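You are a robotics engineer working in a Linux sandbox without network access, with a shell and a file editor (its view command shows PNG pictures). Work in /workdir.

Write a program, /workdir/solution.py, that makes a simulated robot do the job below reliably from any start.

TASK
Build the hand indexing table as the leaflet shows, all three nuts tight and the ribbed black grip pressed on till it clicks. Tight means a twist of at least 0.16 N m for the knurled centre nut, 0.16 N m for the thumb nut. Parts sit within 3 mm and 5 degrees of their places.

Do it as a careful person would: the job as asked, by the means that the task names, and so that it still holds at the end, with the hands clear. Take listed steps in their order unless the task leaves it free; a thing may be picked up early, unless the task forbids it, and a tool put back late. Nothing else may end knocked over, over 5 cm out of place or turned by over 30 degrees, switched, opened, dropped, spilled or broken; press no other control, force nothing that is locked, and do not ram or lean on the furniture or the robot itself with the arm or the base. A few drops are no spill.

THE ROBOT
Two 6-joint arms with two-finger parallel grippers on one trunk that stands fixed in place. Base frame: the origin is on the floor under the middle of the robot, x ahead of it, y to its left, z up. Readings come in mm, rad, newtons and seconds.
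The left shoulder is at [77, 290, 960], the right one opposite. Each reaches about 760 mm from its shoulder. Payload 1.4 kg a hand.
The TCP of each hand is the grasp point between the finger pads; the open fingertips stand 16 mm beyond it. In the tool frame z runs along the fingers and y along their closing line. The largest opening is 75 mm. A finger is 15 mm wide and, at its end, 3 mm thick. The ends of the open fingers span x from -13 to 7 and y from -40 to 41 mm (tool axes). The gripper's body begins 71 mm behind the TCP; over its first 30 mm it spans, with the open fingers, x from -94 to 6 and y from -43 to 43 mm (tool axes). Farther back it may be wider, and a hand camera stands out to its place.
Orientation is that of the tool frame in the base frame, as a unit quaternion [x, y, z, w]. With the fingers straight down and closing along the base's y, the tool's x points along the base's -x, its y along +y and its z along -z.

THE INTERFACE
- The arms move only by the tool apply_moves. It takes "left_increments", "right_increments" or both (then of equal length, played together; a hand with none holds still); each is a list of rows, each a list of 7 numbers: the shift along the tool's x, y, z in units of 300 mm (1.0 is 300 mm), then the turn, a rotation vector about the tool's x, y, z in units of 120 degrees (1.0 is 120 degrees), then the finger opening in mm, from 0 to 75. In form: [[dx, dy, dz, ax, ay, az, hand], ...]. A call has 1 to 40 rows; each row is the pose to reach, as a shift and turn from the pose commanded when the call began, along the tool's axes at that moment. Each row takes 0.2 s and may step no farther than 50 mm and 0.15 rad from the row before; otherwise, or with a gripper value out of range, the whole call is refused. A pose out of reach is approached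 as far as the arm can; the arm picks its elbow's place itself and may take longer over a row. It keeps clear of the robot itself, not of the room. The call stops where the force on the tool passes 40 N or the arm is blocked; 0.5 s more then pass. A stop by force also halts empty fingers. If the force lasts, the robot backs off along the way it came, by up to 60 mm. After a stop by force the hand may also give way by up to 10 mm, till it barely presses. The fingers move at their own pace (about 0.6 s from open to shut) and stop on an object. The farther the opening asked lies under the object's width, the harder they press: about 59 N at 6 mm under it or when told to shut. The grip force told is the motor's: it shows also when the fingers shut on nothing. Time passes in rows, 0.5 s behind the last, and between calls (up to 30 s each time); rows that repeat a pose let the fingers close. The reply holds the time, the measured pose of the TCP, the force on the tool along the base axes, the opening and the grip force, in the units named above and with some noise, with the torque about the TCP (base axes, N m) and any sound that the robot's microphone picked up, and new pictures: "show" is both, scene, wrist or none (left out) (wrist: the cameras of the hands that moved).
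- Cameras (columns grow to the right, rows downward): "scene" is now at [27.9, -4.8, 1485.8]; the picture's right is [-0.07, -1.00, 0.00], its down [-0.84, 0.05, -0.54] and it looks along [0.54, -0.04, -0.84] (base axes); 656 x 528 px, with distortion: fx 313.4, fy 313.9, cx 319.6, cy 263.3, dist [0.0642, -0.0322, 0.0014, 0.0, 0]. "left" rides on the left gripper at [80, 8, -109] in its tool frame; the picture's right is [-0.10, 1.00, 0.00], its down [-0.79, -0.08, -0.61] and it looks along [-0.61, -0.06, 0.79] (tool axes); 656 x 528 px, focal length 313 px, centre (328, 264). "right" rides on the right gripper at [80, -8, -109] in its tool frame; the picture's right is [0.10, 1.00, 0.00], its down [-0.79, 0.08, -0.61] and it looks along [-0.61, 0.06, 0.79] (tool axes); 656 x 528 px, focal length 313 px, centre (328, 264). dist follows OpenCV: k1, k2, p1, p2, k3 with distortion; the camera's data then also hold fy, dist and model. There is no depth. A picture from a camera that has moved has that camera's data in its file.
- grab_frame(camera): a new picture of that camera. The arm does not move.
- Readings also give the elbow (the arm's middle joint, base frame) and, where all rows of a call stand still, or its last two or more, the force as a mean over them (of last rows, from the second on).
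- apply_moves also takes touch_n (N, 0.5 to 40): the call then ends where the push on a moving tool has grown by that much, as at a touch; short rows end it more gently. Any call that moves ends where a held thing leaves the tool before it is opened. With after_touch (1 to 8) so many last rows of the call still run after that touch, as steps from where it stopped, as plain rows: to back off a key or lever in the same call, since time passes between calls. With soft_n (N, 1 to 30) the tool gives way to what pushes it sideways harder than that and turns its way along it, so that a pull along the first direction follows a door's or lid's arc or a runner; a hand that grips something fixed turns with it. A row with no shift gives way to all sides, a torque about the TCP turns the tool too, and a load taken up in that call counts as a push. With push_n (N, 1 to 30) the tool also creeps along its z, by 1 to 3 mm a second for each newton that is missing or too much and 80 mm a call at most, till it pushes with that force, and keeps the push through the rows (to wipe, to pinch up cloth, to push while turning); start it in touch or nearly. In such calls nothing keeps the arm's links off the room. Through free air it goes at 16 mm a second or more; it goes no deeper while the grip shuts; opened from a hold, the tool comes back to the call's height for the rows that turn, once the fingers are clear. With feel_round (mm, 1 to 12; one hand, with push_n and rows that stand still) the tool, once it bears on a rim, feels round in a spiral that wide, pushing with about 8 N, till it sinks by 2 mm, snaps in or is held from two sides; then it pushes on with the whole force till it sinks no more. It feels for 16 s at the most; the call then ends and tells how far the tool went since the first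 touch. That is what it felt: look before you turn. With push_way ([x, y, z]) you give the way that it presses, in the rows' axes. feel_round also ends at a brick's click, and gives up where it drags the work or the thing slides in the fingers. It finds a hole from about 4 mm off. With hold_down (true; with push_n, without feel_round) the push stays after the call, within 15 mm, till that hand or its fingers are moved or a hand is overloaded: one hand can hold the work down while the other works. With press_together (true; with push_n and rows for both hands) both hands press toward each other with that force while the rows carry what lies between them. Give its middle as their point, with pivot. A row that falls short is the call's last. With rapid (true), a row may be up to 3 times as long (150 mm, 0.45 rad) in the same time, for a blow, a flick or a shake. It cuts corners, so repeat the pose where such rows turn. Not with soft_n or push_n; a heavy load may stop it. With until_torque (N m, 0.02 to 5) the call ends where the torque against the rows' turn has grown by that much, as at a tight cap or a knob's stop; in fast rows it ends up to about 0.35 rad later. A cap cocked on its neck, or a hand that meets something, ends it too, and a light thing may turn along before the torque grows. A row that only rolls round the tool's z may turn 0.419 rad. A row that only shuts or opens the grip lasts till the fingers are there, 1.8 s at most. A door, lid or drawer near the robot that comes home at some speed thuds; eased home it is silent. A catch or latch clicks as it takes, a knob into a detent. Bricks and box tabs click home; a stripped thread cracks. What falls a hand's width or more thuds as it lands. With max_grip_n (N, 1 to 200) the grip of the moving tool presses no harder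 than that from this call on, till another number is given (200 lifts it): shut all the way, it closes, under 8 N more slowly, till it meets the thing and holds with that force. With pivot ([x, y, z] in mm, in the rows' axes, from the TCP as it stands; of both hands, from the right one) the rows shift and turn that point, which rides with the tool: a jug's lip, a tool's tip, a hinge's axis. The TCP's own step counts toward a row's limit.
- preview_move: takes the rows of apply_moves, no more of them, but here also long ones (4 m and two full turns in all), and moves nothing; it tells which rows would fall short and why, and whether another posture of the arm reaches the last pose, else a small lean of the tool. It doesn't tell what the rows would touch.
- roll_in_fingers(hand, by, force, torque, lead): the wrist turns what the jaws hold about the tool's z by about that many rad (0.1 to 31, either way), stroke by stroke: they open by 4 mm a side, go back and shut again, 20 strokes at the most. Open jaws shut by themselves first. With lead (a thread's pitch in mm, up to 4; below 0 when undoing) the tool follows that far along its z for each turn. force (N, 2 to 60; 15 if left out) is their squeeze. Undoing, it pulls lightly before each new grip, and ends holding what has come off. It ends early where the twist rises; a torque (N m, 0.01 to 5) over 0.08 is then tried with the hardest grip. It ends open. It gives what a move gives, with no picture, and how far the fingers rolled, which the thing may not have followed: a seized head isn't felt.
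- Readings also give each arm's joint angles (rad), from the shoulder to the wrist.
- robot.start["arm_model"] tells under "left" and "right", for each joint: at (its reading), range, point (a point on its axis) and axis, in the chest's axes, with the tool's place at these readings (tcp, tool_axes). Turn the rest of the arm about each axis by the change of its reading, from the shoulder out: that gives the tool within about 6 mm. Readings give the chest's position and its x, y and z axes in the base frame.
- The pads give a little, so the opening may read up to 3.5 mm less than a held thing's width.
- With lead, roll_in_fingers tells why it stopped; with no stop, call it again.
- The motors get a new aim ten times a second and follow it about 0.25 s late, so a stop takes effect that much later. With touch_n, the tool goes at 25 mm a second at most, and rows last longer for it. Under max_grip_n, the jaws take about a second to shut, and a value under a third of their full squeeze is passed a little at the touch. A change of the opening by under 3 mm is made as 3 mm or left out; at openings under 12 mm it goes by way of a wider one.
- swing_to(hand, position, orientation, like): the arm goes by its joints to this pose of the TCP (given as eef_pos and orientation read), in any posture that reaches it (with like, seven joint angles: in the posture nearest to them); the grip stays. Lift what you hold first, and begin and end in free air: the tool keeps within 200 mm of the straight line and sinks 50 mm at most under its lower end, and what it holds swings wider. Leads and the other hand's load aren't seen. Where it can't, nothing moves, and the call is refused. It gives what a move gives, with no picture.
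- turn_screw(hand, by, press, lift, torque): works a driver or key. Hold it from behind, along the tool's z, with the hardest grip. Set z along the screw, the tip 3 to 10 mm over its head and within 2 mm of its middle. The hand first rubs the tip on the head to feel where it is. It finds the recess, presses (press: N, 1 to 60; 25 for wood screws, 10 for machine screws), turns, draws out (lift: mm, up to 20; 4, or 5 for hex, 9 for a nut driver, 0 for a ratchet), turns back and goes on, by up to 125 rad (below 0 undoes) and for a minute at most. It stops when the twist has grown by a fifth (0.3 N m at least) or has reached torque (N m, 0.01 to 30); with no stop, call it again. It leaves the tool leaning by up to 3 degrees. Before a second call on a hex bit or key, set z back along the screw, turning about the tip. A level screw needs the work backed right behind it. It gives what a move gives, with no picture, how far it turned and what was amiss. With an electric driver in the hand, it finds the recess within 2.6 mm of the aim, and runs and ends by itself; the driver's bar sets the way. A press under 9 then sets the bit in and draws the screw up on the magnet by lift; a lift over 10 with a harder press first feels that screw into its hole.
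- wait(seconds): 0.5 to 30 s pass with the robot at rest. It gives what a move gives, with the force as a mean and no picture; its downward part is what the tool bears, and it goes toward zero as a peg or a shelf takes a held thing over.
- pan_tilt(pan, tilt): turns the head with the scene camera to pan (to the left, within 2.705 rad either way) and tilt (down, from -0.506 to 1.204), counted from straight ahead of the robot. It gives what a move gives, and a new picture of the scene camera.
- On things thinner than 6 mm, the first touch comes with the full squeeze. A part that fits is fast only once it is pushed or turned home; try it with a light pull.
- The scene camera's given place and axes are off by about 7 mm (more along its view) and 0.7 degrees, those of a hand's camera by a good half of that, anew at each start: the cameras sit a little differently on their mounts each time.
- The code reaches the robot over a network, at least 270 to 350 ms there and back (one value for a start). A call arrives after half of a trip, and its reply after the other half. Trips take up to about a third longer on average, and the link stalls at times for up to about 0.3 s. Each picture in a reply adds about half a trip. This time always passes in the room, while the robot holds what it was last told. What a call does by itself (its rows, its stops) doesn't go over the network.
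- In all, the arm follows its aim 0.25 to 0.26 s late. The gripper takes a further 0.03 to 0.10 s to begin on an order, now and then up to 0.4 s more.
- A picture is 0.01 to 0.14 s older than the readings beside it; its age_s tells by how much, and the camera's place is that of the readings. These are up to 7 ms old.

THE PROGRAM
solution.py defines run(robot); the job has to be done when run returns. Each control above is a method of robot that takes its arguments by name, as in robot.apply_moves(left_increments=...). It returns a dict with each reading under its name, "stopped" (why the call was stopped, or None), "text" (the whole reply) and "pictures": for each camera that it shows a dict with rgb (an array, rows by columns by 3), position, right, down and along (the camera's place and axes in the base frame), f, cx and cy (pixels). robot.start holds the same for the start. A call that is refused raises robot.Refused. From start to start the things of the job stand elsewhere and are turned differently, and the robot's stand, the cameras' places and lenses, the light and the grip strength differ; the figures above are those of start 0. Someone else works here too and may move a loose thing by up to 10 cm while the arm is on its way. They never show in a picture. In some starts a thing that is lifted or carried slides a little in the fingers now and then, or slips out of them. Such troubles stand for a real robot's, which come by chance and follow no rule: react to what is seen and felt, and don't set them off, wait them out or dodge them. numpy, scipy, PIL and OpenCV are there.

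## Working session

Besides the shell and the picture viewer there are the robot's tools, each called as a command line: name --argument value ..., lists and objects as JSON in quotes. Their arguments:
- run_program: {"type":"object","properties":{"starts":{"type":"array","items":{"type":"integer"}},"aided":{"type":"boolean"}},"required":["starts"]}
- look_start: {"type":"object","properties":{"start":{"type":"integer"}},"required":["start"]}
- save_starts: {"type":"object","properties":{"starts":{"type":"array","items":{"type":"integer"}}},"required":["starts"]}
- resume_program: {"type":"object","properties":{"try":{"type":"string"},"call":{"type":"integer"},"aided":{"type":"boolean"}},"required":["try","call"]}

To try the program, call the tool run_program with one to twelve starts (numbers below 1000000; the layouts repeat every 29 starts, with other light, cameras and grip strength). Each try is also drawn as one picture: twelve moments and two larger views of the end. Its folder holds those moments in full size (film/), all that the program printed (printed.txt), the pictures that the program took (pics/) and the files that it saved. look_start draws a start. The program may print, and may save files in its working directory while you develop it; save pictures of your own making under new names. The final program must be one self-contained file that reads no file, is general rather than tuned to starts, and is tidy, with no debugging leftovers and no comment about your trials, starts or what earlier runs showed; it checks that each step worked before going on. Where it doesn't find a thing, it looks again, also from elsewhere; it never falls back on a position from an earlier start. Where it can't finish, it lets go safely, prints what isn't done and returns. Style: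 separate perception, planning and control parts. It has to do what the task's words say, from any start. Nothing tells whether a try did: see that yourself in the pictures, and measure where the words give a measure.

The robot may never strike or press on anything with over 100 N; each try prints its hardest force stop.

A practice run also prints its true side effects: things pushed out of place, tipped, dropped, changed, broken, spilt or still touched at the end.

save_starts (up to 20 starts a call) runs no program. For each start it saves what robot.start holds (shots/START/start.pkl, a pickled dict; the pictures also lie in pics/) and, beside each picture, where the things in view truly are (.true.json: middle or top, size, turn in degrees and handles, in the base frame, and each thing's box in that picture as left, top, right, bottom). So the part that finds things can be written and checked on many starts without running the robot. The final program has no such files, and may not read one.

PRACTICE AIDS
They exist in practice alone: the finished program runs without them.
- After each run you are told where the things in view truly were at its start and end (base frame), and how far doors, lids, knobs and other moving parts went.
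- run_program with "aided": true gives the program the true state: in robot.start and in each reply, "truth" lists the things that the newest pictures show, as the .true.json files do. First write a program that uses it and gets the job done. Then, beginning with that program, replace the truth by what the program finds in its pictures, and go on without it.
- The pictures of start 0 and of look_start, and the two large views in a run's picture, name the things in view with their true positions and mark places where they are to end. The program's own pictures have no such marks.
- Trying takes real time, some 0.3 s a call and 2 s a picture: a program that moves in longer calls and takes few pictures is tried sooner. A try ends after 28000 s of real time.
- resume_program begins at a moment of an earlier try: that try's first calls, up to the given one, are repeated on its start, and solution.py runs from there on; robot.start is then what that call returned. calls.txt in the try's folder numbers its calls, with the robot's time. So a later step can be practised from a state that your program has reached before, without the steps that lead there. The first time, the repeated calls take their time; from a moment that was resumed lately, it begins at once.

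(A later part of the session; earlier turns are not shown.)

run_program --starts '[100,101,102,103,104,105,106,107,108,109,110,111]'

```text
start 100: the program ran to its end; ended at 1236 s after 459 calls; force stops 0; side effects: none; picture: runs/035_start100/film.png
truly, at the start (base frame, mm): thrust bearing middle [265.0, 181.0, 748.0], turned 143.0 degrees; worm wheel middle [331.0, 325.0, 755.0], turned -144.0 degrees; slotted face plate middle [476.0, 326.0, 753.0], turned -154.0 degrees; worm shaft middle [509.0, -112.0, 760.0], turned 2.0 degrees; half shell middle [243.0, -66.0, 748.0], turned -25.0 degrees; saddle clamp middle [287.0, 21.0, 748.0], turned 65.0 degrees; half shell middle [227.0, -171.0, 748.0], turned 50.0 degrees; saddle clamp middle [404.0, -166.0, 748.0], turned -61.0 degrees; thumb nut middle [315.0, 105.0, 747.0], turned 71.0 degrees; thumb nut middle [347.0, 158.0, 747.0], turned 170.0 degrees; knurled centre nut middle [571.0, 73.0, 747.0], turned -96.0 degrees; ribbed hand grip middle [332.0, -188.0, 764.0], turned -118.0 degrees; knob holder middle [332.0, -188.0, 744.0], turned -118.0 degrees; worm holder middle [509.0, -102.0, 751.0], turned -90.0 degrees; sample gear middle [355.0, -338.0, 749.0], turned -90.0 degrees
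truly, at the end (base frame, mm): worm wheel middle [455.0, 123.0, 786.0], turned 177.0 degrees; slotted face plate middle [476.0, 326.0, 753.0], turned -154.0 degrees; worm shaft middle [411.0, 113.0, 777.0], turned -180.0 degrees; saddle clamp middle [411.0, 79.0, 785.0], turned 89.0 degrees; half shell middle [412.0, 79.0, 769.0], turned -90.0 degrees; saddle clamp middle [411.0, 167.0, 785.0], turned -90.0 degrees; thumb nut middle [394.0, 167.0, 800.0], turned -143.0 degrees; thumb nut middle [394.0, 79.0, 800.0], turned -101.0 degrees; knurled centre nut middle [571.0, 73.0, 747.0], turned -96.0 degrees; ribbed hand grip middle [338.0, -182.0, 759.0], turned -99.0 degrees; brown sample mailer left inner wall middle [350.0, -437.0, 741.0], turned to 0.0 degrees (shut 90.0, open 0.0); brown sample mailer left front ear middle [265.0, -513.0, 741.0], turned to -0.0 degrees (shut 90.0, open 0.0); brown sample mailer left wall top middle [350.0, -470.0, 741.0], turned to 0.0 degrees (shut 90.0, open 0.0); brown sample mailer left outer wall middle [350.0, -504.0, 741.0], turned to -0.0 degrees (shut 90.0, open 0.0); sample gear middle [355.0, -338.0, 749.0], turned -90.0 degrees; brown sample mailer left back ear middle [436.0, -513.0, 741.0], turned to 0.0 degrees (shut 90.0, open 0.0)
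truly, parts that move: brown sample mailer left front ear turns from 90 (shut) to 0 (open) degrees: -0 at the start, -0 to -0 on the way, -0 at the end; brown sample mailer left inner wall turns from 90 (shut) to 0 (open) degrees: 0 at the start, 0 to 0 on the way, 0 at the end; brown sample mailer left wall top turns from 90 (shut) to 0 (open) degrees: 0 at the start, 0 to 0 on the way, 0 at the end; brown sample mailer left outer wall turns from 90 (shut) to 0 (open) degrees: -0 at the start, -0 to -0 on the way, -0 at the end; brown sample mailer left back ear turns from 90 (shut) to 0 (open) degrees: 0 at the start, 0 to 0 on the way, 0 at the end
hand grip: the right arm stopped: stopped in row 6 (right hand): the held thing left the tool; the commanded pose is now the measured one
hand grip: there is no way to take it
hand grip: there is no way to take it
hand grip: there is no way to take it
hand grip: there is no way to take it
hand grip: there is no way to take it
hand grip: there is no way to take it
hand grip: there is no way to take it
hand grip: there is no way to take it
hand grip: there is no way to take it
hand grip: given up
Not fitted: hand grip, face plate, centre nut

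start 101: the program ran to its end; ended at 1421 s after 527 calls; force stops 0; side effects: none; picture: runs/035_start101/film.png
truly, at the start (base frame, mm): thrust bearing middle [283.0, 230.0, 748.0], turned -64.0 degrees; worm wheel middle [316.0, -5.0, 755.0], turned -97.0 degrees; slotted face plate middle [448.0, 263.0, 753.0], turned -167.0 degrees; worm shaft middle [489.0, -110.0, 760.0], turned 2.0 degrees; half shell middle [410.0, -315.0, 748.0], turned -70.0 degrees; saddle clamp middle [381.0, -164.0, 748.0], turned -11.0 degrees; half shell middle [398.0, -246.0, 748.0], turned -37.0 degrees; saddle clamp middle [297.0, -186.0, 748.0], turned 26.0 degrees; thumb nut middle [560.0, -86.0, 747.0], turned -156.0 degrees; thumb nut middle [511.0, -290.0, 747.0], turned -1.0 degrees; knurled centre nut middle [451.0, 130.0, 747.0], turned 54.0 degrees; ribbed hand grip middle [582.0, -301.0, 764.0], turned -76.0 degrees; worm holder middle [489.0, -100.0, 751.0], turned -91.0 degrees; sample gear middle [405.0, -438.0, 749.0], turned -90.0 degrees; knob holder middle [582.0, -301.0, 744.0], turned -76.0 degrees; brown sample mailer left inner wall middle [400.0, -537.0, 741.0], turned to 0.0 degrees (shut 90.0, open 0.0)
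truly, at the end (base frame, mm): thrust bearing middle [505.0, 23.0, 762.0], turned 174.0 degrees; worm wheel middle [505.0, 23.0, 786.0], turned 32.0 degrees; slotted face plate middle [505.0, 23.0, 814.0], turned -92.0 degrees; worm shaft middle [461.0, 14.0, 777.0], turned 0.0 degrees; half shell middle [461.0, -21.0, 769.0], turned -90.0 degrees; saddle clamp middle [461.0, -21.0, 785.0], turned 90.0 degrees; half shell middle [461.0, 67.0, 769.0], turned -90.0 degrees; saddle clamp middle [461.0, 67.0, 785.0], turned 90.0 degrees; thumb nut middle [444.0, 67.0, 800.0], turned -4.0 degrees; thumb nut middle [444.0, -21.0, 800.0], turned 169.0 degrees; knurled centre nut middle [505.0, 23.0, 834.0], turned 14.0 degrees; ribbed hand grip middle [461.0, -49.0, 777.0], turned 0.0 degrees; sample gear middle [405.0, -438.0, 749.0], turned -90.0 degrees; brown sample mailer left inner wall middle [400.0, -537.0, 741.0], turned to 0.0 degrees (shut 90.0, open 0.0); brown sample mailer left wall top middle [400.0, -570.0, 741.0], turned to 0.0 degrees (shut 90.0, open 0.0); brown sample mailer left front ear middle [314.0, -613.0, 741.0], turned to -0.0 degrees (shut 90.0, open 0.0)
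truly, parts that move: brown sample mailer left inner wall turns from 90 (shut) to 0 (open) degrees: 0 at the start, 0 to 0 on the way, 0 at the end; brown sample mailer left front ear turns from 90 (shut) to 0 (open) degrees: -0 at the start, -0 to -0 on the way, -0 at the end; brown sample mailer left wall top turns from 90 (shut) to 0 (open) degrees: 0 at the start, 0 to 0 on the way, 0 at the end; brown sample mailer left outer wall turns from 90 (shut) to 0 (open) degrees: -0 at the start, -0 to -0 on the way, -0 at the end
The table is built.

start 102: the program ran to its end; ended at 1345 s after 506 calls; force stops 0; side effects: none; picture: runs/035_start102/film.png
truly, at the start (base frame, mm): thrust bearing middle [560.0, 56.0, 748.0], turned -112.0 degrees; worm wheel middle [359.0, 160.0, 755.0], turned -124.0 degrees; slotted face plate middle [541.0, 359.0, 753.0], turned 91.0 degrees; worm shaft middle [415.0, -97.0, 760.0], turned 23.0 degrees; half shell middle [234.0, 171.0, 748.0], turned -161.0 degrees; saddle clamp middle [493.0, -51.0, 748.0], turned -115.0 degrees; half shell middle [463.0, 162.0, 748.0], turned 56.0 degrees; saddle clamp middle [302.0, -73.0, 748.0], turned 18.0 degrees; thumb nut middle [295.0, 61.0, 747.0], turned -165.0 degrees; thumb nut middle [622.0, -259.0, 747.0], turned -131.0 degrees; knurled centre nut middle [478.0, 228.0, 747.0], turned 98.0 degrees; ribbed hand grip middle [308.0, -165.0, 764.0], turned -65.0 degrees; knob holder middle [308.0, -166.0, 744.0], turned -65.0 degrees; worm holder middle [412.0, -87.0, 751.0], turned -70.0 degrees; sample gear middle [355.0, -388.0, 749.0], turned -90.0 degrees; brown sample mailer left inner wall middle [350.0, -487.0, 741.0], turned to 0.0 degrees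 (shut 90.0, open 0.0)
truly, at the end (base frame, mm): thrust bearing middle [455.0, 73.0, 762.0], turned -104.0 degrees; worm wheel middle [455.0, 73.0, 786.0], turned -42.0 degrees; slotted face plate middle [455.0, 73.0, 814.0], turned 91.0 degrees; worm shaft middle [411.0, 64.0, 777.0], turned 0.0 degrees; half shell middle [411.0, 29.0, 769.0], turned 90.0 degrees; saddle clamp middle [411.0, 117.0, 785.0], turned -90.0 degrees; half shell middle [411.0, 117.0, 769.0], turned 90.0 degrees; saddle clamp middle [411.0, 29.0, 785.0], turned -90.0 degrees; thumb nut middle [394.0, 117.0, 800.0], turned -19.0 degrees; thumb nut middle [394.0, 29.0, 800.0], turned 42.0 degrees; knurled centre nut middle [455.0, 73.0, 834.0], turned -29.0 degrees; ribbed hand grip middle [411.0, 1.0, 777.0], turned 0.0 degrees; sample gear middle [355.0, -388.0, 749.0], turned -90.0 degrees; brown sample mailer left inner wall middle [350.0, -487.0, 741.0], turned to 0.0 degrees (shut 90.0, open 0.0); brown sample mailer left wall top middle [350.0, -520.0, 741.0], turned to 0.0 degrees (shut 90.0, open 0.0); brown sample mailer left front ear middle [264.0, -563.0, 741.0], turned to -0.0 degrees (shut 90.0, open 0.0)
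truly, parts that move: brown sample mailer left inner wall turns from 90 (shut) to 0 (open) degrees: 0 at the start, 0 to 0 on the way, 0 at the end; brown sample mailer left wall top turns from 90 (shut) to 0 (open) degrees: 0 at the start, 0 to 0 on the way, 0 at the end; brown sample mailer left front ear turns from 90 (shut) to 0 (open) degrees: -0 at the start, -0 to -0 on the way, -0 at the end; brown sample mailer left outer wall turns from 90 (shut) to 0 (open) degrees: -0 at the start, -0 to -0 on the way, -0 at the end; brown sample mailer left lid wing turns from 90 (shut) to 0 (open) degrees: 0 at the start, 0 to 0 on the way, 0 at the end
The table is built.

start 103: the program ran to its end; ended at 1416 s after 523 calls; force stops 0; side effects: none; picture: runs/035_start103/film.png
truly, at the start (base frame, mm): thrust bearing middle [602.0, 110.0, 748.0], turned -173.0 degrees; worm wheel middle [547.0, 349.0, 755.0], turned 30.0 degrees; slotted face plate middle [457.0, 223.0, 753.0], turned -21.0 degrees; worm shaft middle [569.0, -128.0, 760.0], turned 8.0 degrees; half shell middle [345.0, 133.0, 748.0], turned 179.0 degrees; saddle clamp middle [539.0, -15.0, 748.0], turned 129.0 degrees; half shell middle [268.0, -119.0, 748.0], turned 2.0 degrees; saddle clamp middle [455.0, -316.0, 748.0], turned -126.0 degrees; thumb nut middle [393.0, 53.0, 747.0], turned 100.0 degrees; thumb nut middle [340.0, -41.0, 747.0], turned -40.0 degrees; knurled centre nut middle [336.0, 41.0, 747.0], turned -4.0 degrees; ribbed hand grip middle [399.0, -214.0, 764.0], turned -116.0 degrees; knob holder middle [399.0, -215.0, 744.0], turned -116.0 degrees; worm holder middle [568.0, -118.0, 751.0], turned -84.0 degrees; sample gear middle [405.0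, -388.0, 749.0], turned -90.0 degrees
truly, at the end (base frame, mm): thrust bearing middle [505.0, 73.0, 762.0], turned 177.0 degrees; worm wheel middle [505.0, 73.0, 786.0], turned -5.0 degrees; slotted face plate middle [505.0, 73.0, 814.0], turned 19.0 degrees; worm shaft middle [461.0, 64.0, 777.0], turned 0.0 degrees; half shell middle [461.0, 117.0, 769.0], turned -90.0 degrees; saddle clamp middle [461.0, 117.0, 785.0], turned 90.0 degrees; half shell middle [461.0, 29.0, 769.0], turned 90.0 degrees; saddle clamp middle [461.0, 29.0, 785.0], turned -89.0 degrees; thumb nut middle [444.0, 117.0, 800.0], turned -139.0 degrees; thumb nut middle [444.0, 29.0, 800.0], turned 83.0 degrees; knurled centre nut middle [505.0, 73.0, 834.0], turned -78.0 degrees; ribbed hand grip middle [461.0, 1.0, 777.0], turned 180.0 degrees; brown sample mailer left front ear middle [314.0, -563.0, 741.0], turned to -0.0 degrees (shut 90.0, open 0.0); sample gear middle [405.0, -388.0, 749.0], turned -90.0 degrees; brown sample mailer left inner wall middle [400.0, -487.0, 741.0], turned to 0.0 degrees (shut 90.0, open 0.0); brown sample mailer left wall top middle [400.0, -520.0, 741.0], turned to 0.0 degrees (shut 90.0, open 0.0)
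truly, parts that move: brown sample mailer left inner wall turns from 90 (shut) to 0 (open) degrees: 0 at the start, 0 to 0 on the way, 0 at the end; brown sample mailer left wall top turns from 90 (shut) to 0 (open) degrees: 0 at the start, 0 to 0 on the way, 0 at the end; brown sample mailer left outer wall turns from 90 (shut) to 0 (open) degrees: -0 at the start, -0 to -0 on the way, -0 at the end; brown sample mailer left front ear turns from 90 (shut) to 0 (open) degrees: -0 at the start, -0 to -0 on the way, -0 at the end
thumb nut: it doesn't lie as it did a moment ago
hand grip: the right arm stopped: stopped in row 9 (right hand): the held thing left the tool; the commanded pose is now the measured one
The table is built.

start 104: the program ran to its end; ended at 1354 s after 496 calls; force stops 0; side effects: none; picture: runs/035_start104/film.png
truly, at the start (base frame, mm): thrust bearing middle [449.0, 108.0, 748.0], turned 26.0 degrees; worm wheel middle [307.0, 206.0, 755.0], turned -14.0 degrees; slotted face plate middle [436.0, 309.0, 753.0], turned -122.0 degrees; worm shaft middle [505.0, -152.0, 760.0], turned -15.0 degrees; half shell middle [428.0, -123.0, 748.0], turned -119.0 degrees; saddle clamp middle [306.0, -306.0, 748.0], turned 19.0 degrees; half shell middle [225.0, 30.0, 748.0], turned -153.0 degrees; saddle clamp middle [439.0, -290.0, 748.0], turned -49.0 degrees; thumb nut middle [299.0, 23.0, 747.0], turned -62.0 degrees; thumb nut middle [240.0, -60.0, 747.0], turned -111.0 degrees; knurled centre nut middle [365.0, 98.0, 747.0], turned 123.0 degrees; ribbed hand grip middle [541.0, -263.0, 764.0], turned -93.0 degrees; worm holder middle [508.0, -143.0, 751.0], turned -108.0 degrees; knob holder middle [540.0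, -264.0, 744.0], turned -93.0 degrees; sample gear middle [355.0, -438.0, 749.0], turned -90.0 degrees; hand table leaflet middle [667.0, 112.0, 873.0], turned -92.0 degrees
truly, at the end (base frame, mm): thrust bearing middle [455.0, 23.0, 762.0], turned 65.0 degrees; worm wheel middle [455.0, 23.0, 786.0], turned -133.0 degrees; slotted face plate middle [455.0, 23.0, 814.0], turned 90.0 degrees; worm shaft middle [411.0, 14.0, 777.0], turned 0.0 degrees; half shell middle [411.0, -21.0, 769.0], turned -90.0 degrees; saddle clamp middle [411.0, 67.0, 785.0], turned 90.0 degrees; half shell middle [411.0, 67.0, 769.0], turned 90.0 degrees; saddle clamp middle [411.0, -21.0, 785.0], turned 90.0 degrees; thumb nut middle [394.0, 67.0, 800.0], turned 77.0 degrees; thumb nut middle [394.0, -21.0, 800.0], turned -38.0 degrees; knurled centre nut middle [455.0, 23.0, 834.0], turned 49.0 degrees; ribbed hand grip middle [411.0, -49.0, 777.0], turned 0.0 degrees; sample gear middle [355.0, -438.0, 749.0], turned -90.0 degrees; brown sample mailer left inner wall middle [350.0, -537.0, 741.0], turned to 0.0 degrees (shut 90.0, open 0.0); brown sample mailer left wall top middle [350.0, -570.0, 741.0], turned to 0.0 degrees (shut 90.0, open 0.0); brown sample mailer left front ear middle [264.0, -613.0, 741.0], turned to -0.0 degrees (shut 90.0, open 0.0)
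truly, parts that move: brown sample mailer left inner wall turns from 90 (shut) to 0 (open) degrees: 0 at the start, 0 to 0 on the way, 0 at the end; brown sample mailer left wall top turns from 90 (shut) to 0 (open) degrees: 0 at the start, 0 to 0 on the way, 0 at the end; brown sample mailer left outer wall turns from 90 (shut) to 0 (open) degrees: -0 at the start, -0 to -0 on the way, -0 at the end; brown sample mailer left front ear turns from 90 (shut) to 0 (open) degrees: -0 at the start, -0 to -0 on the way, -0 at the end
The table is built.

start 105: the program ran to its end; ended at 1448 s after 524 calls; force stops 0; side effects: none; picture: runs/035_start105/film.png
truly, at the start (base frame, mm): thrust bearing middle [356.0, 104.0, 748.0], turned 73.0 degrees; worm wheel middle [338.0, 238.0, 755.0], turned -157.0 degrees; slotted face plate middle [578.0, 327.0, 753.0], turned -173.0 degrees; worm shaft middle [452.0, -168.0, 760.0], turned -7.0 degrees; half shell middle [601.0, -112.0, 748.0], turned -158.0 degrees; saddle clamp middle [395.0, -98.0, 748.0], turned -18.0 degrees; half shell middle [477.0, 115.0, 748.0], turned -148.0 degrees; saddle clamp middle [466.0, -47.0, 748.0], turned -97.0 degrees; thumb nut middle [291.0, -105.0, 747.0], turned 30.0 degrees; thumb nut middle [530.0, -50.0, 747.0], turned 26.0 degrees; knurled centre nut middle [556.0, 193.0, 747.0], turned 14.0 degrees; ribbed hand grip middle [455.0, -293.0, 764.0], turned -105.0 degrees; worm holder middle [453.0, -158.0, 751.0], turned -100.0 degrees; knob holder middle [455.0, -294.0, 744.0], turned -105.0 degrees; sample gear middle [405.0, -438.0, 749.0], turned -90.0 degrees
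truly, at the end (base frame, mm): thrust bearing middle [505.0, 23.0, 762.0], turned 83.0 degrees; worm wheel middle [505.0, 23.0, 786.0], turned -69.0 degrees; slotted face plate middle [505.0, 23.0, 814.0], turned -180.0 degrees; worm shaft middle [461.0, 14.0, 777.0], turned 0.0 degrees; half shell middle [461.0, -21.0, 769.0], turned -90.0 degrees; saddle clamp middle [461.0, -21.0, 785.0], turned -90.0 degrees; half shell middle [461.0, 67.0, 769.0], turned -90.0 degrees; saddle clamp middle [461.0, 67.0, 785.0], turned -90.0 degrees; thumb nut middle [444.0, -21.0, 800.0], turned 170.0 degrees; thumb nut middle [444.0, 67.0, 800.0], turned 113.0 degrees; knurled centre nut middle [505.0, 23.0, 834.0], turned -91.0 degrees; ribbed hand grip middle [461.0, -49.0, 777.0], turned 0.0 degrees; sample gear middle [405.0, -438.0, 749.0], turned -90.0 degrees; brown sample mailer left inner wall middle [400.0, -537.0, 741.0], turned to 0.0 degrees (shut 90.0, open 0.0); brown sample mailer left front ear middle [314.0, -613.0, 741.0], turned to -0.0 degrees (shut 90.0, open 0.0); brown sample mailer left wall top middle [400.0, -570.0, 741.0], turned to 0.0 degrees (shut 90.0, open 0.0)
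truly, parts that move: brown sample mailer left inner wall turns from 90 (shut) to 0 (open) degrees: 0 at the start, 0 to 0 on the way, 0 at the end; brown sample mailer left wall top turns from 90 (shut) to 0 (open) degrees: 0 at the start, 0 to 0 on the way, 0 at the end; brown sample mailer left outer wall turns from 90 (shut) to 0 (open) degrees: -0 at the start, -0 to -0 on the way, -0 at the end; brown sample mailer left front ear turns from 90 (shut) to 0 (open) degrees: -0 at the start, -0 to -0 on the way, -0 at the end
worm wheel: it doesn't lie as it did a moment ago
The table is built.

start 106: the program ran to its end; ended at 1579 s after 602 calls; force stops 0; side effects: none; picture: runs/035_start106/film.png
truly, at the start (base frame, mm): thrust bearing middle [422.0, 201.0, 748.0], turned 161.0 degrees; worm wheel middle [349.0, 111.0, 755.0], turned 89.0 degrees; slotted face plate middle [339.0, 324.0, 753.0], turned 27.0 degrees; worm shaft middle [580.0, -77.0, 760.0], turned 3.0 degrees; half shell middle [461.0, -355.0, 748.0], turned -36.0 degrees; saddle clamp middle [354.0, -8.0, 748.0], turned -172.0 degrees; half shell middle [357.0, -129.0, 748.0], turned 64.0 degrees; saddle clamp middle [594.0, -222.0, 748.0], turned 151.0 degrees; thumb nut middle [476.0, -58.0, 747.0], turned -72.0 degrees; thumb nut middle [283.0, -50.0, 747.0], turned -111.0 degrees; knurled centre nut middle [242.0, 171.0, 747.0], turned -134.0 degrees; ribbed hand grip middle [436.0, -234.0, 764.0], turned -123.0 degrees; knob holder middle [436.0, -235.0, 744.0], turned -123.0 degrees; sample gear middle [355.0, -438.0, 749.0], turned -90.0 degrees; worm holder middle [580.0, -67.0, 751.0], turned -89.0 degrees
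truly, at the end (base frame, mm): thrust bearing middle [455.0, 23.0, 762.0], turned -30.0 degrees; worm wheel middle [455.0, 23.0, 786.0], turned -20.0 degrees; slotted face plate middle [455.0, 23.0, 814.0], turned -91.0 degrees; worm shaft middle [411.0, 14.0, 777.0], turned 180.0 degrees; half shell middle [411.0, -21.0, 769.0], turned -90.0 degrees; saddle clamp middle [411.0, -21.0, 785.0], turned 90.0 degrees; half shell middle [412.0, 67.0, 769.0], turned 90.0 degrees; saddle clamp middle [411.0, 67.0, 785.0], turned -90.0 degrees; thumb nut middle [394.0, 67.0, 800.0], turned -173.0 degrees; thumb nut middle [394.0, -21.0, 800.0], turned -16.0 degrees; knurled centre nut middle [455.0, 23.0, 834.0], turned -178.0 degrees; ribbed hand grip middle [411.0, -49.0, 777.0], turned 180.0 degrees; sample gear middle [355.0, -438.0, 749.0], turned -90.0 degrees; brown sample mailer left inner wall middle [350.0, -537.0, 741.0], turned to 0.0 degrees (shut 90.0, open 0.0); brown sample mailer left wall top middle [350.0, -570.0, 741.0], turned to 0.0 degrees (shut 90.0, open 0.0); brown sample mailer left front ear middle [264.0, -613.0, 741.0], turned to -0.0 degrees (shut 90.0, open 0.0)
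truly, parts that move: brown sample mailer left inner wall turns from 90 (shut) to 0 (open) degrees: 0 at the start, 0 to 0 on the way, 0 at the end; brown sample mailer left wall top turns from 90 (shut) to 0 (open) degrees: 0 at the start, 0 to 0 on the way, 0 at the end; brown sample mailer left outer wall turns from 90 (shut) to 0 (open) degrees: -0 at the start, -0 to -0 on the way, -0 at the end; brown sample mailer left front ear turns from 90 (shut) to 0 (open) degrees: -0 at the start, -0 to -0 on the way, -0 at the end
hand grip: the right arm stopped: stopped in row 5 (right hand): the held thing left the tool; the commanded pose is now the measured one
The table is built.

start 107: the program ran to its end; ended at 1339 s after 497 calls; force stops 0; side effects: none; picture: runs/035_start107/film.png
truly, at the start (base frame, mm): thrust bearing middle [365.0, 280.0, 748.0], turned -2.0 degrees; worm wheel middle [563.0, 178.0, 755.0], turned 18.0 degrees; slotted face plate middle [325.0, 62.0, 753.0], turned -98.0 degrees; worm shaft middle [496.0, -55.0, 760.0], turned 12.0 degrees; half shell middle [465.0, -235.0, 748.0], turned -153.0 degrees; saddle clamp middle [485.0, 196.0, 748.0], turned 160.0 degrees; half shell middle [388.0, -236.0, 748.0], turned -148.0 degrees; saddle clamp middle [409.0, -81.0, 748.0], turned 107.0 degrees; thumb nut middle [584.0, -149.0, 747.0], turned -110.0 degrees; thumb nut middle [410.0, -167.0, 747.0], turned 81.0 degrees; knurled centre nut middle [382.0, 163.0, 747.0], turned 65.0 degrees; ribbed hand grip middle [531.0, -231.0, 764.0], turned -103.0 degrees; brown sample mailer left front ear middle [315.0, -563.0, 741.0], turned to -0.0 degrees (shut 90.0, open 0.0); brown sample mailer left inner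 wall middle [400.0, -487.0, 741.0], turned to 0.0 degrees (shut 90.0, open 0.0); brown sample mailer left wall top middle [400.0, -520.0, 741.0], turned to 0.0 degrees (shut 90.0, open 0.0); brown sample mailer left outer wall middle [400.0, -554.0, 741.0], turned to -0.0 degrees (shut 90.0, open 0.0)
truly, at the end (base frame, mm): thrust bearing middle [505.0, 73.0, 762.0], turned -101.0 degrees; worm wheel middle [505.0, 73.0, 786.0], turned 0.0 degrees; slotted face plate middle [505.0, 73.0, 814.0], turned -174.0 degrees; worm shaft middle [462.0, 64.0, 777.0], turned 0.0 degrees; half shell middle [461.0, 117.0, 769.0], turned -90.0 degrees; saddle clamp middle [461.0, 29.0, 785.0], turned 90.0 degrees; half shell middle [462.0, 29.0, 769.0], turned -90.0 degrees; saddle clamp middle [461.0, 117.0, 785.0], turned 90.0 degrees; thumb nut middle [444.0, 117.0, 800.0], turned 50.0 degrees; thumb nut middle [444.0, 29.0, 800.0], turned -140.0 degrees; knurled centre nut middle [505.0, 73.0, 834.0], turned -20.0 degrees; ribbed hand grip middle [462.0, 1.0, 777.0], turned 0.0 degrees; brown sample mailer left front ear middle [315.0, -563.0, 741.0], turned to -0.0 degrees (shut 90.0, open 0.0); sample gear middle [405.0, -388.0, 749.0], turned -90.0 degrees; brown sample mailer left inner wall middle [400.0, -487.0, 741.0], turned to 0.0 degrees (shut 90.0, open 0.0); brown sample mailer left wall top middle [400.0, -520.0, 741.0], turned to 0.0 degrees (shut 90.0, open 0.0)
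truly, parts that move: brown sample mailer left front ear turns from 90 (shut) to 0 (open) degrees: -0 at the start, -0 to -0 on the way, -0 at the end; brown sample mailer left inner wall turns from 90 (shut) to 0 (open) degrees: 0 at the start, 0 to 0 on the way, 0 at the end; brown sample mailer left wall top turns from 90 (shut) to 0 (open) degrees: 0 at the start, 0 to 0 on the way, 0 at the end; brown sample mailer left outer wall turns from 90 (shut) to 0 (open) degrees: -0 at the start, -0 to -0 on the way, -0 at the end
The table is built.

start 108: the program ran to its end; ended at 1440 s after 528 calls; force stops 0; side effects: none; picture: runs/035_start108/film.png
truly, at the start (base frame, mm): thrust bearing middle [426.0, -3.0, 748.0], turned -106.0 degrees; worm wheel middle [533.0, 345.0, 755.0], turned 118.0 degrees; slotted face plate middle [304.0, 206.0, 753.0], turned 144.0 degrees; worm shaft middle [494.0, -32.0, 760.0], turned 7.0 degrees; half shell middle [349.0, 0.0, 748.0], turned -58.0 degrees; saddle clamp middle [324.0, -213.0, 748.0], turned -101.0 degrees; half shell middle [316.0, 105.0, 748.0], turned 127.0 degrees; saddle clamp middle [620.0, -17.0, 748.0], turned 103.0 degrees; thumb nut middle [342.0, -115.0, 747.0], turned 118.0 degrees; thumb nut middle [532.0, -244.0, 747.0], turned 20.0 degrees; knurled centre nut middle [618.0, 117.0, 747.0], turned -10.0 degrees; ribbed hand grip middle [592.0, -182.0, 764.0], turned -98.0 degrees; worm holder middle [494.0, -22.0, 751.0], turned -86.0 degrees; sample gear middle [405.0, -338.0, 749.0], turned -90.0 degrees; knob holder middle [591.0, -183.0, 744.0], turned -98.0 degrees
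truly, at the end (base frame, mm): thrust bearing middle [505.0, 123.0, 762.0], turned -87.0 degrees; worm wheel middle [505.0, 123.0, 786.0], turned 100.0 degrees; slotted face plate middle [505.0, 123.0, 814.0], turned 0.0 degrees; worm shaft middle [462.0, 114.0, 777.0], turned 180.0 degrees; half shell middle [462.0, 79.0, 769.0], turned -90.0 degrees; saddle clamp middle [462.0, 79.0, 785.0], turned -90.0 degrees; half shell middle [462.0, 167.0, 769.0], turned 90.0 degrees; saddle clamp middle [462.0, 167.0, 785.0], turned -90.0 degrees; thumb nut middle [444.0, 167.0, 800.0], turned 13.0 degrees; thumb nut middle [444.0, 79.0, 800.0], turned -174.0 degrees; knurled centre nut middle [505.0, 123.0, 834.0], turned -44.0 degrees; ribbed hand grip middle [462.0, 51.0, 777.0], turned 0.0 degrees; brown sample mailer left front ear middle [314.0, -513.0, 741.0], turned to -0.0 degrees (shut 90.0, open 0.0); brown sample mailer left inner wall middle [400.0, -437.0, 741.0], turned to 0.0 degrees (shut 90.0, open 0.0); brown sample mailer left wall top middle [400.0, -470.0, 741.0], turned to 0.0 degrees (shut 90.0, open 0.0); sample gear middle [405.0, -338.0, 749.0], turned -90.0 degrees
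truly, parts that move: brown sample mailer left front ear turns from 90 (shut) to 0 (open) degrees: -0 at the start, -0 to -0 on the way, -0 at the end; brown sample mailer left inner wall turns from 90 (shut) to 0 (open) degrees: 0 at the start, 0 to 0 on the way, 0 at the end; brown sample mailer left wall top turns from 90 (shut) to 0 (open) degrees: 0 at the start, 0 to 0 on the way, 0 at the end; brown sample mailer left outer wall turns from 90 (shut) to 0 (open) degrees: -0 at the start, -0 to -0 on the way, -0 at the end
The table is built.

start 109: the program ran to its end; ended at 1425 s after 551 calls; force stops 0; side effects: none; picture: runs/035_start109/film.png
truly, at the start (base frame, mm): thrust bearing middle [513.0, -78.0, 748.0], turned 91.0 degrees; worm wheel middle [519.0, 321.0, 755.0], turned 16.0 degrees; slotted face plate middle [374.0, 320.0, 753.0], turned -109.0 degrees; worm shaft middle [715.0, -61.0, 760.0], turned -4.0 degrees; half shell middle [437.0, 71.0, 748.0], turned 125.0 degrees; saddle clamp middle [388.0, 147.0, 748.0], turned -146.0 degrees; half shell middle [459.0, 141.0, 748.0], turned -30.0 degrees; saddle clamp middle [325.0, 162.0, 748.0], turned 161.0 degrees; thumb nut middle [358.0, -162.0, 747.0], turned -4.0 degrees; thumb nut middle [430.0, -224.0, 747.0], turned 138.0 degrees; knurled centre nut middle [494.0, 232.0, 747.0], turned -55.0 degrees; ribbed hand grip middle [594.0, -53.0, 764.0], turned -55.0 degrees; sample gear middle [455.0, -338.0, 749.0], turned -90.0 degrees; knob holder middle [595.0, -54.0, 744.0], turned -55.0 degrees; brown sample mailer left inner wall middle [450.0, -437.0, 741.0], turned to 0.0 degrees (shut 90.0, open 0.0)
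truly, at the end (base frame, mm): worm wheel middle [555.0, 123.0, 786.0], turned -46.0 degrees; slotted face plate middle [555.0, 123.0, 814.0], turned 49.0 degrees; worm shaft middle [511.0, 114.0, 777.0], turned 0.0 degrees; half shell middle [511.0, 79.0, 769.0], turned 90.0 degrees; saddle clamp middle [511.0, 79.0, 785.0], turned 90.0 degrees; half shell middle [511.0, 167.0, 769.0], turned -90.0 degrees; saddle clamp middle [512.0, 167.0, 785.0], turned -90.0 degrees; thumb nut middle [494.0, 167.0, 800.0], turned 166.0 degrees; thumb nut middle [494.0, 79.0, 800.0], turned -61.0 degrees; knurled centre nut middle [555.0, 123.0, 834.0], turned -149.0 degrees; ribbed hand grip middle [511.0, 51.0, 777.0], turned 0.0 degrees; brown sample mailer left front ear middle [365.0, -513.0, 741.0], turned to -0.0 degrees (shut 90.0, open 0.0); brown sample mailer left inner wall middle [450.0, -437.0, 741.0], turned to 0.0 degrees (shut 90.0, open 0.0); brown sample mailer left wall top middle [450.0, -470.0, 741.0], turned to 0.0 degrees (shut 90.0, open 0.0); brown sample mailer left outer wall middle [450.0, -504.0, 741.0], turned to -0.0 degrees (shut 90.0, open 0.0); sample gear middle [455.0, -338.0, 749.0], turned -90.0 degrees
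truly, parts that move: brown sample mailer left inner wall turns from 90 (shut) to 0 (open) degrees: 0 at the start, 0 to 0 on the way, 0 at the end; brown sample mailer left front ear turns from 90 (shut) to 0 (open) degrees: -0 at the start, -0 to -0 on the way, -0 at the end; brown sample mailer left wall top turns from 90 (shut) to 0 (open) degrees: 0 at the start, 0 to 0 on the way, 0 at the end; brown sample mailer left outer wall turns from 90 (shut) to 0 (open) degrees: -0 at the start, -0 to -0 on the way, -0 at the end
The table is built.

start 110: the program ran to its end; ended at 321 s after 135 calls; force stops 0; side effects: none; picture: runs/035_start110/film.png
truly, at the start (base frame, mm): thrust bearing middle [346.0, 180.0, 748.0], turned 143.0 degrees; worm wheel middle [397.0, 285.0, 755.0], turned -106.0 degrees; slotted face plate middle [597.0, 163.0, 753.0], turned 135.0 degrees; worm shaft middle [568.0, -113.0, 760.0], turned -32.0 degrees; half shell middle [470.0, 109.0, 748.0], turned -105.0 degrees; saddle clamp middle [446.0, 9.0, 748.0], turned 76.0 degrees; half shell middle [446.0, -163.0, 748.0], turned -155.0 degrees; saddle clamp middle [448.0, -59.0, 748.0], turned 113.0 degrees; thumb nut middle [476.0, -241.0, 747.0], turned -159.0 degrees; thumb nut middle [488.0, 155.0, 747.0], turned -108.0 degrees; knurled centre nut middle [382.0, -16.0, 747.0], turned 25.0 degrees; ribbed hand grip middle [572.0, -291.0, 764.0], turned -120.0 degrees; sample gear middle [455.0, -438.0, 749.0], turned -90.0 degrees; brown sample mailer left front ear middle [364.0, -613.0, 741.0], turned to -0.0 degrees (shut 90.0, open 0.0); brown sample mailer left inner wall middle [450.0, -537.0, 741.0], turned to 0.0 degrees (shut 90.0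, open 0.0); brown sample mailer left wall top middle [450.0, -570.0, 741.0], turned to 0.0 degrees (shut 90.0, open 0.0)
truly, at the end (base frame, mm): thrust bearing middle [555.0, 23.0, 762.0], turned 150.0 degrees; worm wheel middle [555.0, 23.0, 786.0], turned -134.0 degrees; slotted face plate middle [597.0, 163.0, 753.0], turned 135.0 degrees; worm shaft middle [568.0, -113.0, 760.0], turned -32.0 degrees; half shell middle [512.0, 67.0, 769.0], turned -90.0 degrees; saddle clamp middle [446.0, 10.0, 748.0], turned 79.0 degrees; half shell middle [456.0, -25.0, 753.0], turned -11.0 degrees; saddle clamp middle [452.0, -62.0, 748.0], turned 113.0 degrees; thumb nut middle [476.0, -241.0, 747.0], turned -159.0 degrees; thumb nut middle [488.0, 155.0, 747.0], turned -108.0 degrees; knurled centre nut middle [382.0, -16.0, 747.0], turned 25.0 degrees; ribbed hand grip middle [572.0, -291.0, 764.0], turned -120.0 degrees; sample gear middle [455.0, -438.0, 749.0], turned -90.0 degrees; brown sample mailer left front ear middle [364.0, -613.0, 741.0], turned to -0.0 degrees (shut 90.0, open 0.0); brown sample mailer left inner wall middle [450.0, -537.0, 741.0], turned to 0.0 degrees (shut 90.0, open 0.0); brown sample mailer left wall top middle [450.0, -570.0, 741.0], turned to 0.0 degrees (shut 90.0, open 0.0)
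truly, parts that move: brown sample mailer left front ear turns from 90 (shut) to 0 (open) degrees: -0 at the start, -0 to -0 on the way, -0 at the end; brown sample mailer left inner wall turns from 90 (shut) to 0 (open) degrees: 0 at the start, 0 to 0 on the way, 0 at the end; brown sample mailer left wall top turns from 90 (shut) to 0 (open) degrees: 0 at the start, 0 to 0 on the way, 0 at the end; brown sample mailer left outer wall turns from 90 (shut) to 0 (open) degrees: -0 at the start, -0 to -0 on the way, -0 at the end
half shell: the left arm stopped: stopped in row 8 (left hand): the held thing left the tool; the commanded pose is now the measured one
half shell: there is no way to take it
half shell: there is no way to take it
half shell: there is no way to take it
half shell: there is no way to take it
half shell: there is no way to take it
half shell: there is no way to take it
half shell: there is no way to take it
half shell: there is no way to take it
half shell: there is no way to take it
half shell: given up
Not fitted: half shell, worm shaft, saddle clamp, saddle clamp, thumb nut, thumb nut, hand grip, face plate, centre nut

start 111: the program ran to its end; ended at 2194 s after 596 calls; force stops 0; side effects: none; picture: runs/035_start111/film.png
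truly, at the start (base frame, mm): thrust bearing middle [480.0, 239.0, 748.0], turned -41.0 degrees; worm wheel middle [316.0, 364.0, 755.0], turned -29.0 degrees; slotted face plate middle [362.0, 96.0, 753.0], turned 139.0 degrees; worm shaft middle [548.0, -59.0, 760.0], turned -2.0 degrees; half shell middle [511.0, -191.0, 748.0], turned 27.0 degrees; saddle clamp middle [624.0, 8.0, 748.0], turned -173.0 degrees; half shell middle [607.0, 149.0, 748.0], turned -67.0 degrees; saddle clamp middle [487.0, -67.0, 748.0], turned 30.0 degrees; thumb nut middle [288.0, -37.0, 747.0], turned 170.0 degrees; thumb nut middle [312.0, -148.0, 747.0], turned -133.0 degrees; knurled centre nut middle [409.0, 316.0, 747.0], turned 155.0 degrees; ribbed hand grip middle [383.0, -42.0, 764.0], turned -126.0 degrees; brown sample mailer left front ear middle [315.0, -513.0, 741.0], turned to -0.0 degrees (shut 90.0, open 0.0); brown sample mailer left inner wall middle [400.0, -437.0, 741.0], turned to 0.0 degrees (shut 90.0, open 0.0); brown sample mailer left wall top middle [400.0, -470.0, 741.0], turned to 0.0 degrees (shut 90.0, open 0.0); sample gear middle [405.0, -338.0, 749.0], turned -90.0 degrees
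truly, at the end (base frame, mm): thrust bearing middle [505.0, 123.0, 762.0], turned 117.0 degrees; worm wheel middle [505.0, 123.0, 786.0], turned -154.0 degrees; slotted face plate middle [362.0, 96.0, 753.0], turned 139.0 degrees; worm shaft middle [552.0, -58.0, 765.0], turned -174.0 degrees; half shell middle [461.0, 79.0, 769.0], turned 90.0 degrees; saddle clamp middle [624.0, 8.0, 748.0], turned -173.0 degrees; half shell middle [462.0, 167.0, 769.0], turned -90.0 degrees; saddle clamp middle [487.0, -67.0, 748.0], turned 30.0 degrees; thumb nut middle [288.0, -37.0, 747.0], turned 170.0 degrees; thumb nut middle [312.0, -148.0, 747.0], turned -133.0 degrees; knurled centre nut middle [409.0, 316.0, 747.0], turned 155.0 degrees; ribbed hand grip middle [383.0, -42.0, 764.0], turned -126.0 degrees; brown sample mailer left front ear middle [315.0, -513.0, 741.0], turned to -0.0 degrees (shut 90.0, open 0.0); brown sample mailer left inner wall middle [400.0, -437.0, 741.0], turned to 0.0 degrees (shut 90.0, open 0.0); brown sample mailer left wall top middle [400.0, -470.0, 741.0], turned to 0.0 degrees (shut 90.0, open 0.0); brown sample mailer left outer wall middle [400.0, -504.0, 741.0], turned to -0.0 degrees (shut 90.0, open 0.0)
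truly, parts that move: brown sample mailer left front ear turns from 90 (shut) to 0 (open) degrees: -0 at the start, -0 to -0 on the way, -0 at the end; brown sample mailer left inner wall turns from 90 (shut) to 0 (open) degrees: 0 at the start, 0 to 0 on the way, 0 at the end; brown sample mailer left wall top turns from 90 (shut) to 0 (open) degrees: 0 at the start, 0 to 0 on the way, 0 at the end; brown sample mailer left outer wall turns from 90 (shut) to 0 (open) degrees: -0 at the start, -0 to -0 on the way, -0 at the end; brown sample mailer left lid wing turns from 90 (shut) to 0 (open) degrees: 0 at the start, 0 to 0 on the way, 0 at the end; brown sample mailer left back ear turns from 90 (shut) to 0 (open) degrees: 0 at the start, 0 to 0 on the way, 0 at the end
half shell: it keeps sliding in the fingers
worm shaft: the left arm stopped: stopped in row 6 (left hand): the held thing left the tool; the commanded pose is now the measured one
worm shaft: it isn't to be found
worm shaft: the right arm stopped: stopped in row 21 (right hand): the arm was blocked; the commanded pose is now the measured one
worm shaft: it isn't to be found
worm shaft: it isn't to be found
worm shaft: it isn't to be found
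worm shaft: it isn't where it was
worm shaft: it isn't to be found
worm shaft: the right arm stopped: stopped in row 15 (right hand): the arm was blocked; the commanded pose is now the measured one
worm shaft: it isn't to be found
worm shaft: given up
Not fitted: worm shaft, saddle clamp, saddle clamp, thumb nut, thumb nut, hand grip, face plate, centre nut
```

```bash
cd /workdir; for s in 103 107 109 101; do echo "--- $s"; grep -n "face plate" runs/035_start$s/log.txt | cut -c1-250 | tail -14; done
```

```text
--- 103
63:[42] see_part left face plate ok sup [0.52 0.51 0.51 0.51 0.51 0.53 0.62 0.62 0.53 0.52 0.51 0.51 0.5  0.51 0.53 0.62 0.62 0.53] n 697 d [-3.86  2.89 -0.46 -0.13  0.03  8.43] cam moved [ 0.03 -0.03  0.08] 2.2s
450:[423] see_part left face plate ok sup [0.61 0.5  0.5  0.48 0.47 0.47 0.47 0.49 0.49 0.48 0.48 0.47 0.47 0.47 0.49 0.49 0.61 0.5 ] n 724 d [-0.04 -6.36 -0.37 -0.    0.03 -1.49] cam moved [-0.01 -0.01  0.03] 2.9s
451:[423] == face plate left final lean 0 t 1131.3
454:[425] see_part left face plate ok sup [0.56 0.49 0.48 0.46 0.46 0.46 0.45 0.47 0.48 0.47 0.46 0.46 0.46 0.45 0.48 0.48 0.56 0.48] n 679 d [-2.27 -4.86 -0.02  0.    0.03 -1.49] cam moved [-0.01 -0.    0.01] 2.9s
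457:[430] see_load left face plate ok sup [0.63 0.63] n 565 d [-0.78 -0.65 -0.14 -0.4   0.11 -0.1 ] cam moved [0. 0. 0.] 0.3s
460:[432] see_load left face plate ok sup [0.63 0.63] n 571 d [ 0.03 -0.15  0.02  0.68  0.37  0.37] cam moved [0. 0. 0.] 0.3s
463:[434] see_load left face plate ok sup [0.64 0.64] n 581 d [-0.26 -0.17  0.41  0.11  0.24  0.18] cam moved [0. 0. 0.] 0.2s
466:[436] see_load left face plate ok sup [0.65 0.65] n 570 d [-0.69 -0.77 -0.23  0.22  0.47  0.27] cam moved [0. 0. 0.] 0.3s
468:[440] see_load left face plate ok sup [0.61 0.61] n 563 d [-0.01  0.01  0.19  0.19 -0.25  0.02] cam moved [0. 0. 0.] 0.2s
471:[444] see_seated left face plate ok sup [0.57 0.57 0.57 0.57 0.2  0.2  0.16 0.57] n 718 d [ 0.17 -0.11 -0.2   0.27  0.27 -0.05] cam moved [0. 0. 0.] 1.1s
472:[444]    seat face plate -0.039293829632543936
473:[444] snapshot face plate
--- 107
48:[36] see_part left face plate ok sup [0.64 0.55 0.53 0.53 0.52 0.53 0.53 0.55 0.65 0.55 0.55 0.53 0.52 0.53 0.53 0.53 0.55 0.65] n 697 d [ 2.11  3.84 -0.64 -0.02  0.08  2.96] cam moved [ 0.02 -0.03  0.06] 3.3s
412:[407] see_part left face plate ok sup [0.63 0.54 0.54 0.52 0.52 0.52 0.52 0.54 0.54 0.63 0.54 0.52 0.52 0.52 0.52 0.52 0.54 0.63] n 713 d [-2.45  1.48 -0.84 -0.06  0.02  2.92] cam moved [0.02 0.   0.07] 2.7s
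414:[407] == face plate left final lean 0 t 1071.0
417:[409] see_part left face plate ok sup [0.64 0.56 0.55 0.52 0.52 0.53 0.53 0.53 0.55 0.56 0.56 0.52 0.52 0.52 0.53 0.53 0.55 0.64] n 675 d [ 0.24 -0.32 -0.71 -0.12  0.02 -0.15] cam moved [-0.02 -0.02  0.07] 2.4s
420:[414] see_load left face plate ok sup [0.6 0.6] n 554 d [-0.58  0.57 -0.85 -0.05  0.33  0.23] cam moved [0. 0. 0.] 0.2s
423:[416] see_load left face plate ok sup [0.51 0.51] n 564 d [-0.13  0.33 -0.35  0.65 -0.07 -1.36] cam moved [0. 0. 0.] 0.3s
426:[418] see_load left face plate ok sup [0.54 0.54] n 566 d [ 0.09 -0.25 -0.35 -0.28 -0.37 -0.3 ] cam moved [0. 0. 0.] 0.3s
429:[420] see_load left face plate ok sup [0.55 0.55] n 566 d [-0.88  1.   -0.9   0.71  0.03 -0.9 ] cam moved [0. 0. 0.] 0.2s
431:[424] see_load left face plate ok sup [0.52 0.52] n 560 d [ 0.22 -0.32 -0.33 -0.55 -0.33 -0.17] cam moved [0. 0. 0.] 0.3s
434:[428] see_seated left face plate ok sup [0.55 0.55 0.55 0.22 0.22 0.22 0.17 0.65] n 708 d [ 0.49 -0.46 -0.79 -0.15 -0.25  6.24] cam moved [0. 0. 0.] 1.2s
435:[428]    seat face plate 0.6827899452687056
436:[428] snapshot face plate
--- 109
66:[44] see_part left face plate ok sup [0.6  0.58 0.57 0.57 0.58 0.59 0.59 0.7  0.6  0.6  0.58 0.57 0.57 0.57 0.58 0.59 0.7  0.6 ] n 705 d [-7.89  6.87 -0.51  0.07  0.05  0.13] cam moved [0.02 0.02 0.07] 2.1s
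488:[451] see_part left face plate ok sup [0.68 0.6  0.59 0.57 0.57 0.57 0.57 0.59 0.59 0.6  0.57 0.57 0.57 0.57 0.59 0.59 0.68 0.6 ] n 700 d [ 0.32 -6.3  -0.27  0.11  0.03  0.13] cam moved [-0.06  0.01  0.02] 2.7s
489:[451] == face plate left final lean 5 t 1140.0
492:[453] see_part left face plate ok sup [0.67 0.58 0.58 0.55 0.55 0.55 0.55 0.57 0.58 0.57 0.54 0.54 0.55 0.55 0.57 0.67 0.67 0.58] n 664 d [ 5.08 -1.75  0.17 -0.15 -0.04 -0.17] cam moved [ 0.01 -0.02 -0.  ] 2.7s
495:[459] see_load left face plate ok sup [0.6 0.6] n 562 d [-0.71 -0.07  0.39  0.48  0.35  0.23] cam moved [0. 0. 0.] 0.3s
498:[461] see_load left face plate ok sup [0.62 0.62] n 561 d [ 0.06 -0.09  0.    0.16 -0.08  0.02] cam moved [0. 0. 0.] 0.2s
501:[463] see_load left face plate ok sup [0.63 0.63] n 560 d [-0.45 -0.03  0.1   0.65  0.03  0.12] cam moved [0. 0. 0.] 0.2s
504:[465] see_load left face plate ok sup [0.62 0.62] n 561 d [-0.46 -0.06  0.15  0.54  0.04 -0.03] cam moved [0. 0. 0.] 0.2s
506:[469] see_load left face plate ok sup [0.63 0.63] n 555 d [-0.55 -0.02  0.39  0.61  0.05  0.03] cam moved [0. 0. 0.] 0.2s
509:[473] see_seated left face plate ok sup [0.67 0.67 0.67 0.67 0.22 0.17 0.17 0.68] n 701 d [ 0.07  0.03 -0.81 -0.29 -0.21 -0.1 ] cam moved [0. 0. 0.] 1.1s
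510:[473]    seat face plate -0.6296095116903369
511:[473] snapshot face plate
--- 101
69:[46] see_part left face plate ok sup [0.58 0.68 0.59 0.59 0.56 0.56 0.56 0.56 0.58 0.58 0.68 0.68 0.58 0.56 0.56 0.56 0.56 0.58] n 695 d [-2.22 -1.   -0.61  0.06 -0.21  1.77] cam moved [0.07 0.05 0.08] 2.0s
451:[435] see_part left face plate ok sup [0.71 0.6  0.59 0.57 0.57 0.57 0.57 0.59 0.6  0.08 0.13 0.07 0.07 0.06 0.06 0.06 0.05 0.06] n 686 d [ 0.67 -0.18 -0.56 -0.02 -0.13  0.04] cam moved [0.04 0.02 0.08] 2.9s
453:[435] == face plate left final lean 5 t 1147.8
456:[437] see_part left face plate ok sup [0.64 0.53 0.53 0.51 0.51 0.52 0.51 0.53 0.53 0.53 0.64 0.55 0.53 0.51 0.51 0.52 0.52 0.53] n 667 d [ 3.14 -4.37 -0.06 -0.03 -0.15  1.76] cam moved [0.01 0.07 0.04] 2.8s
459:[443] see_load left face plate ok sup [0.61 0.61] n 593 d [ 0.57  0.24 -0.05  0.46 -0.08 -0.11] cam moved [0. 0. 0.] 0.2s
462:[445] see_load left face plate ok sup [0.59 0.58] n 586 d [ 0.66 -0.05 -0.2   0.09 -0.45 -0.56] cam moved [0. 0. 0.] 0.2s
465:[447] see_load left face plate ok sup [0.59 0.59] n 586 d [ 0.16 -0.01 -0.24  0.01 -0.11 -0.03] cam moved [0. 0. 0.] 0.2s
467:[451] see_load left face plate ok sup [0.62 0.62] n 582 d [ 0.1  -0.02 -0.15 -0.04  0.09 -0.06] cam moved [0. 0. 0.] 0.2s
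470:[455] see_seated left face plate ok sup [0.69 0.69 0.69 0.69 0.24 0.2  0.18 0.69] n 692 d [ 0.11 -0.37 -0.94  0.3   0.05  0.14] cam moved [0. 0. 0.] 1.0s
471:[455]    seat face plate -0.3938038014920521
472:[455] snapshot face plate
```

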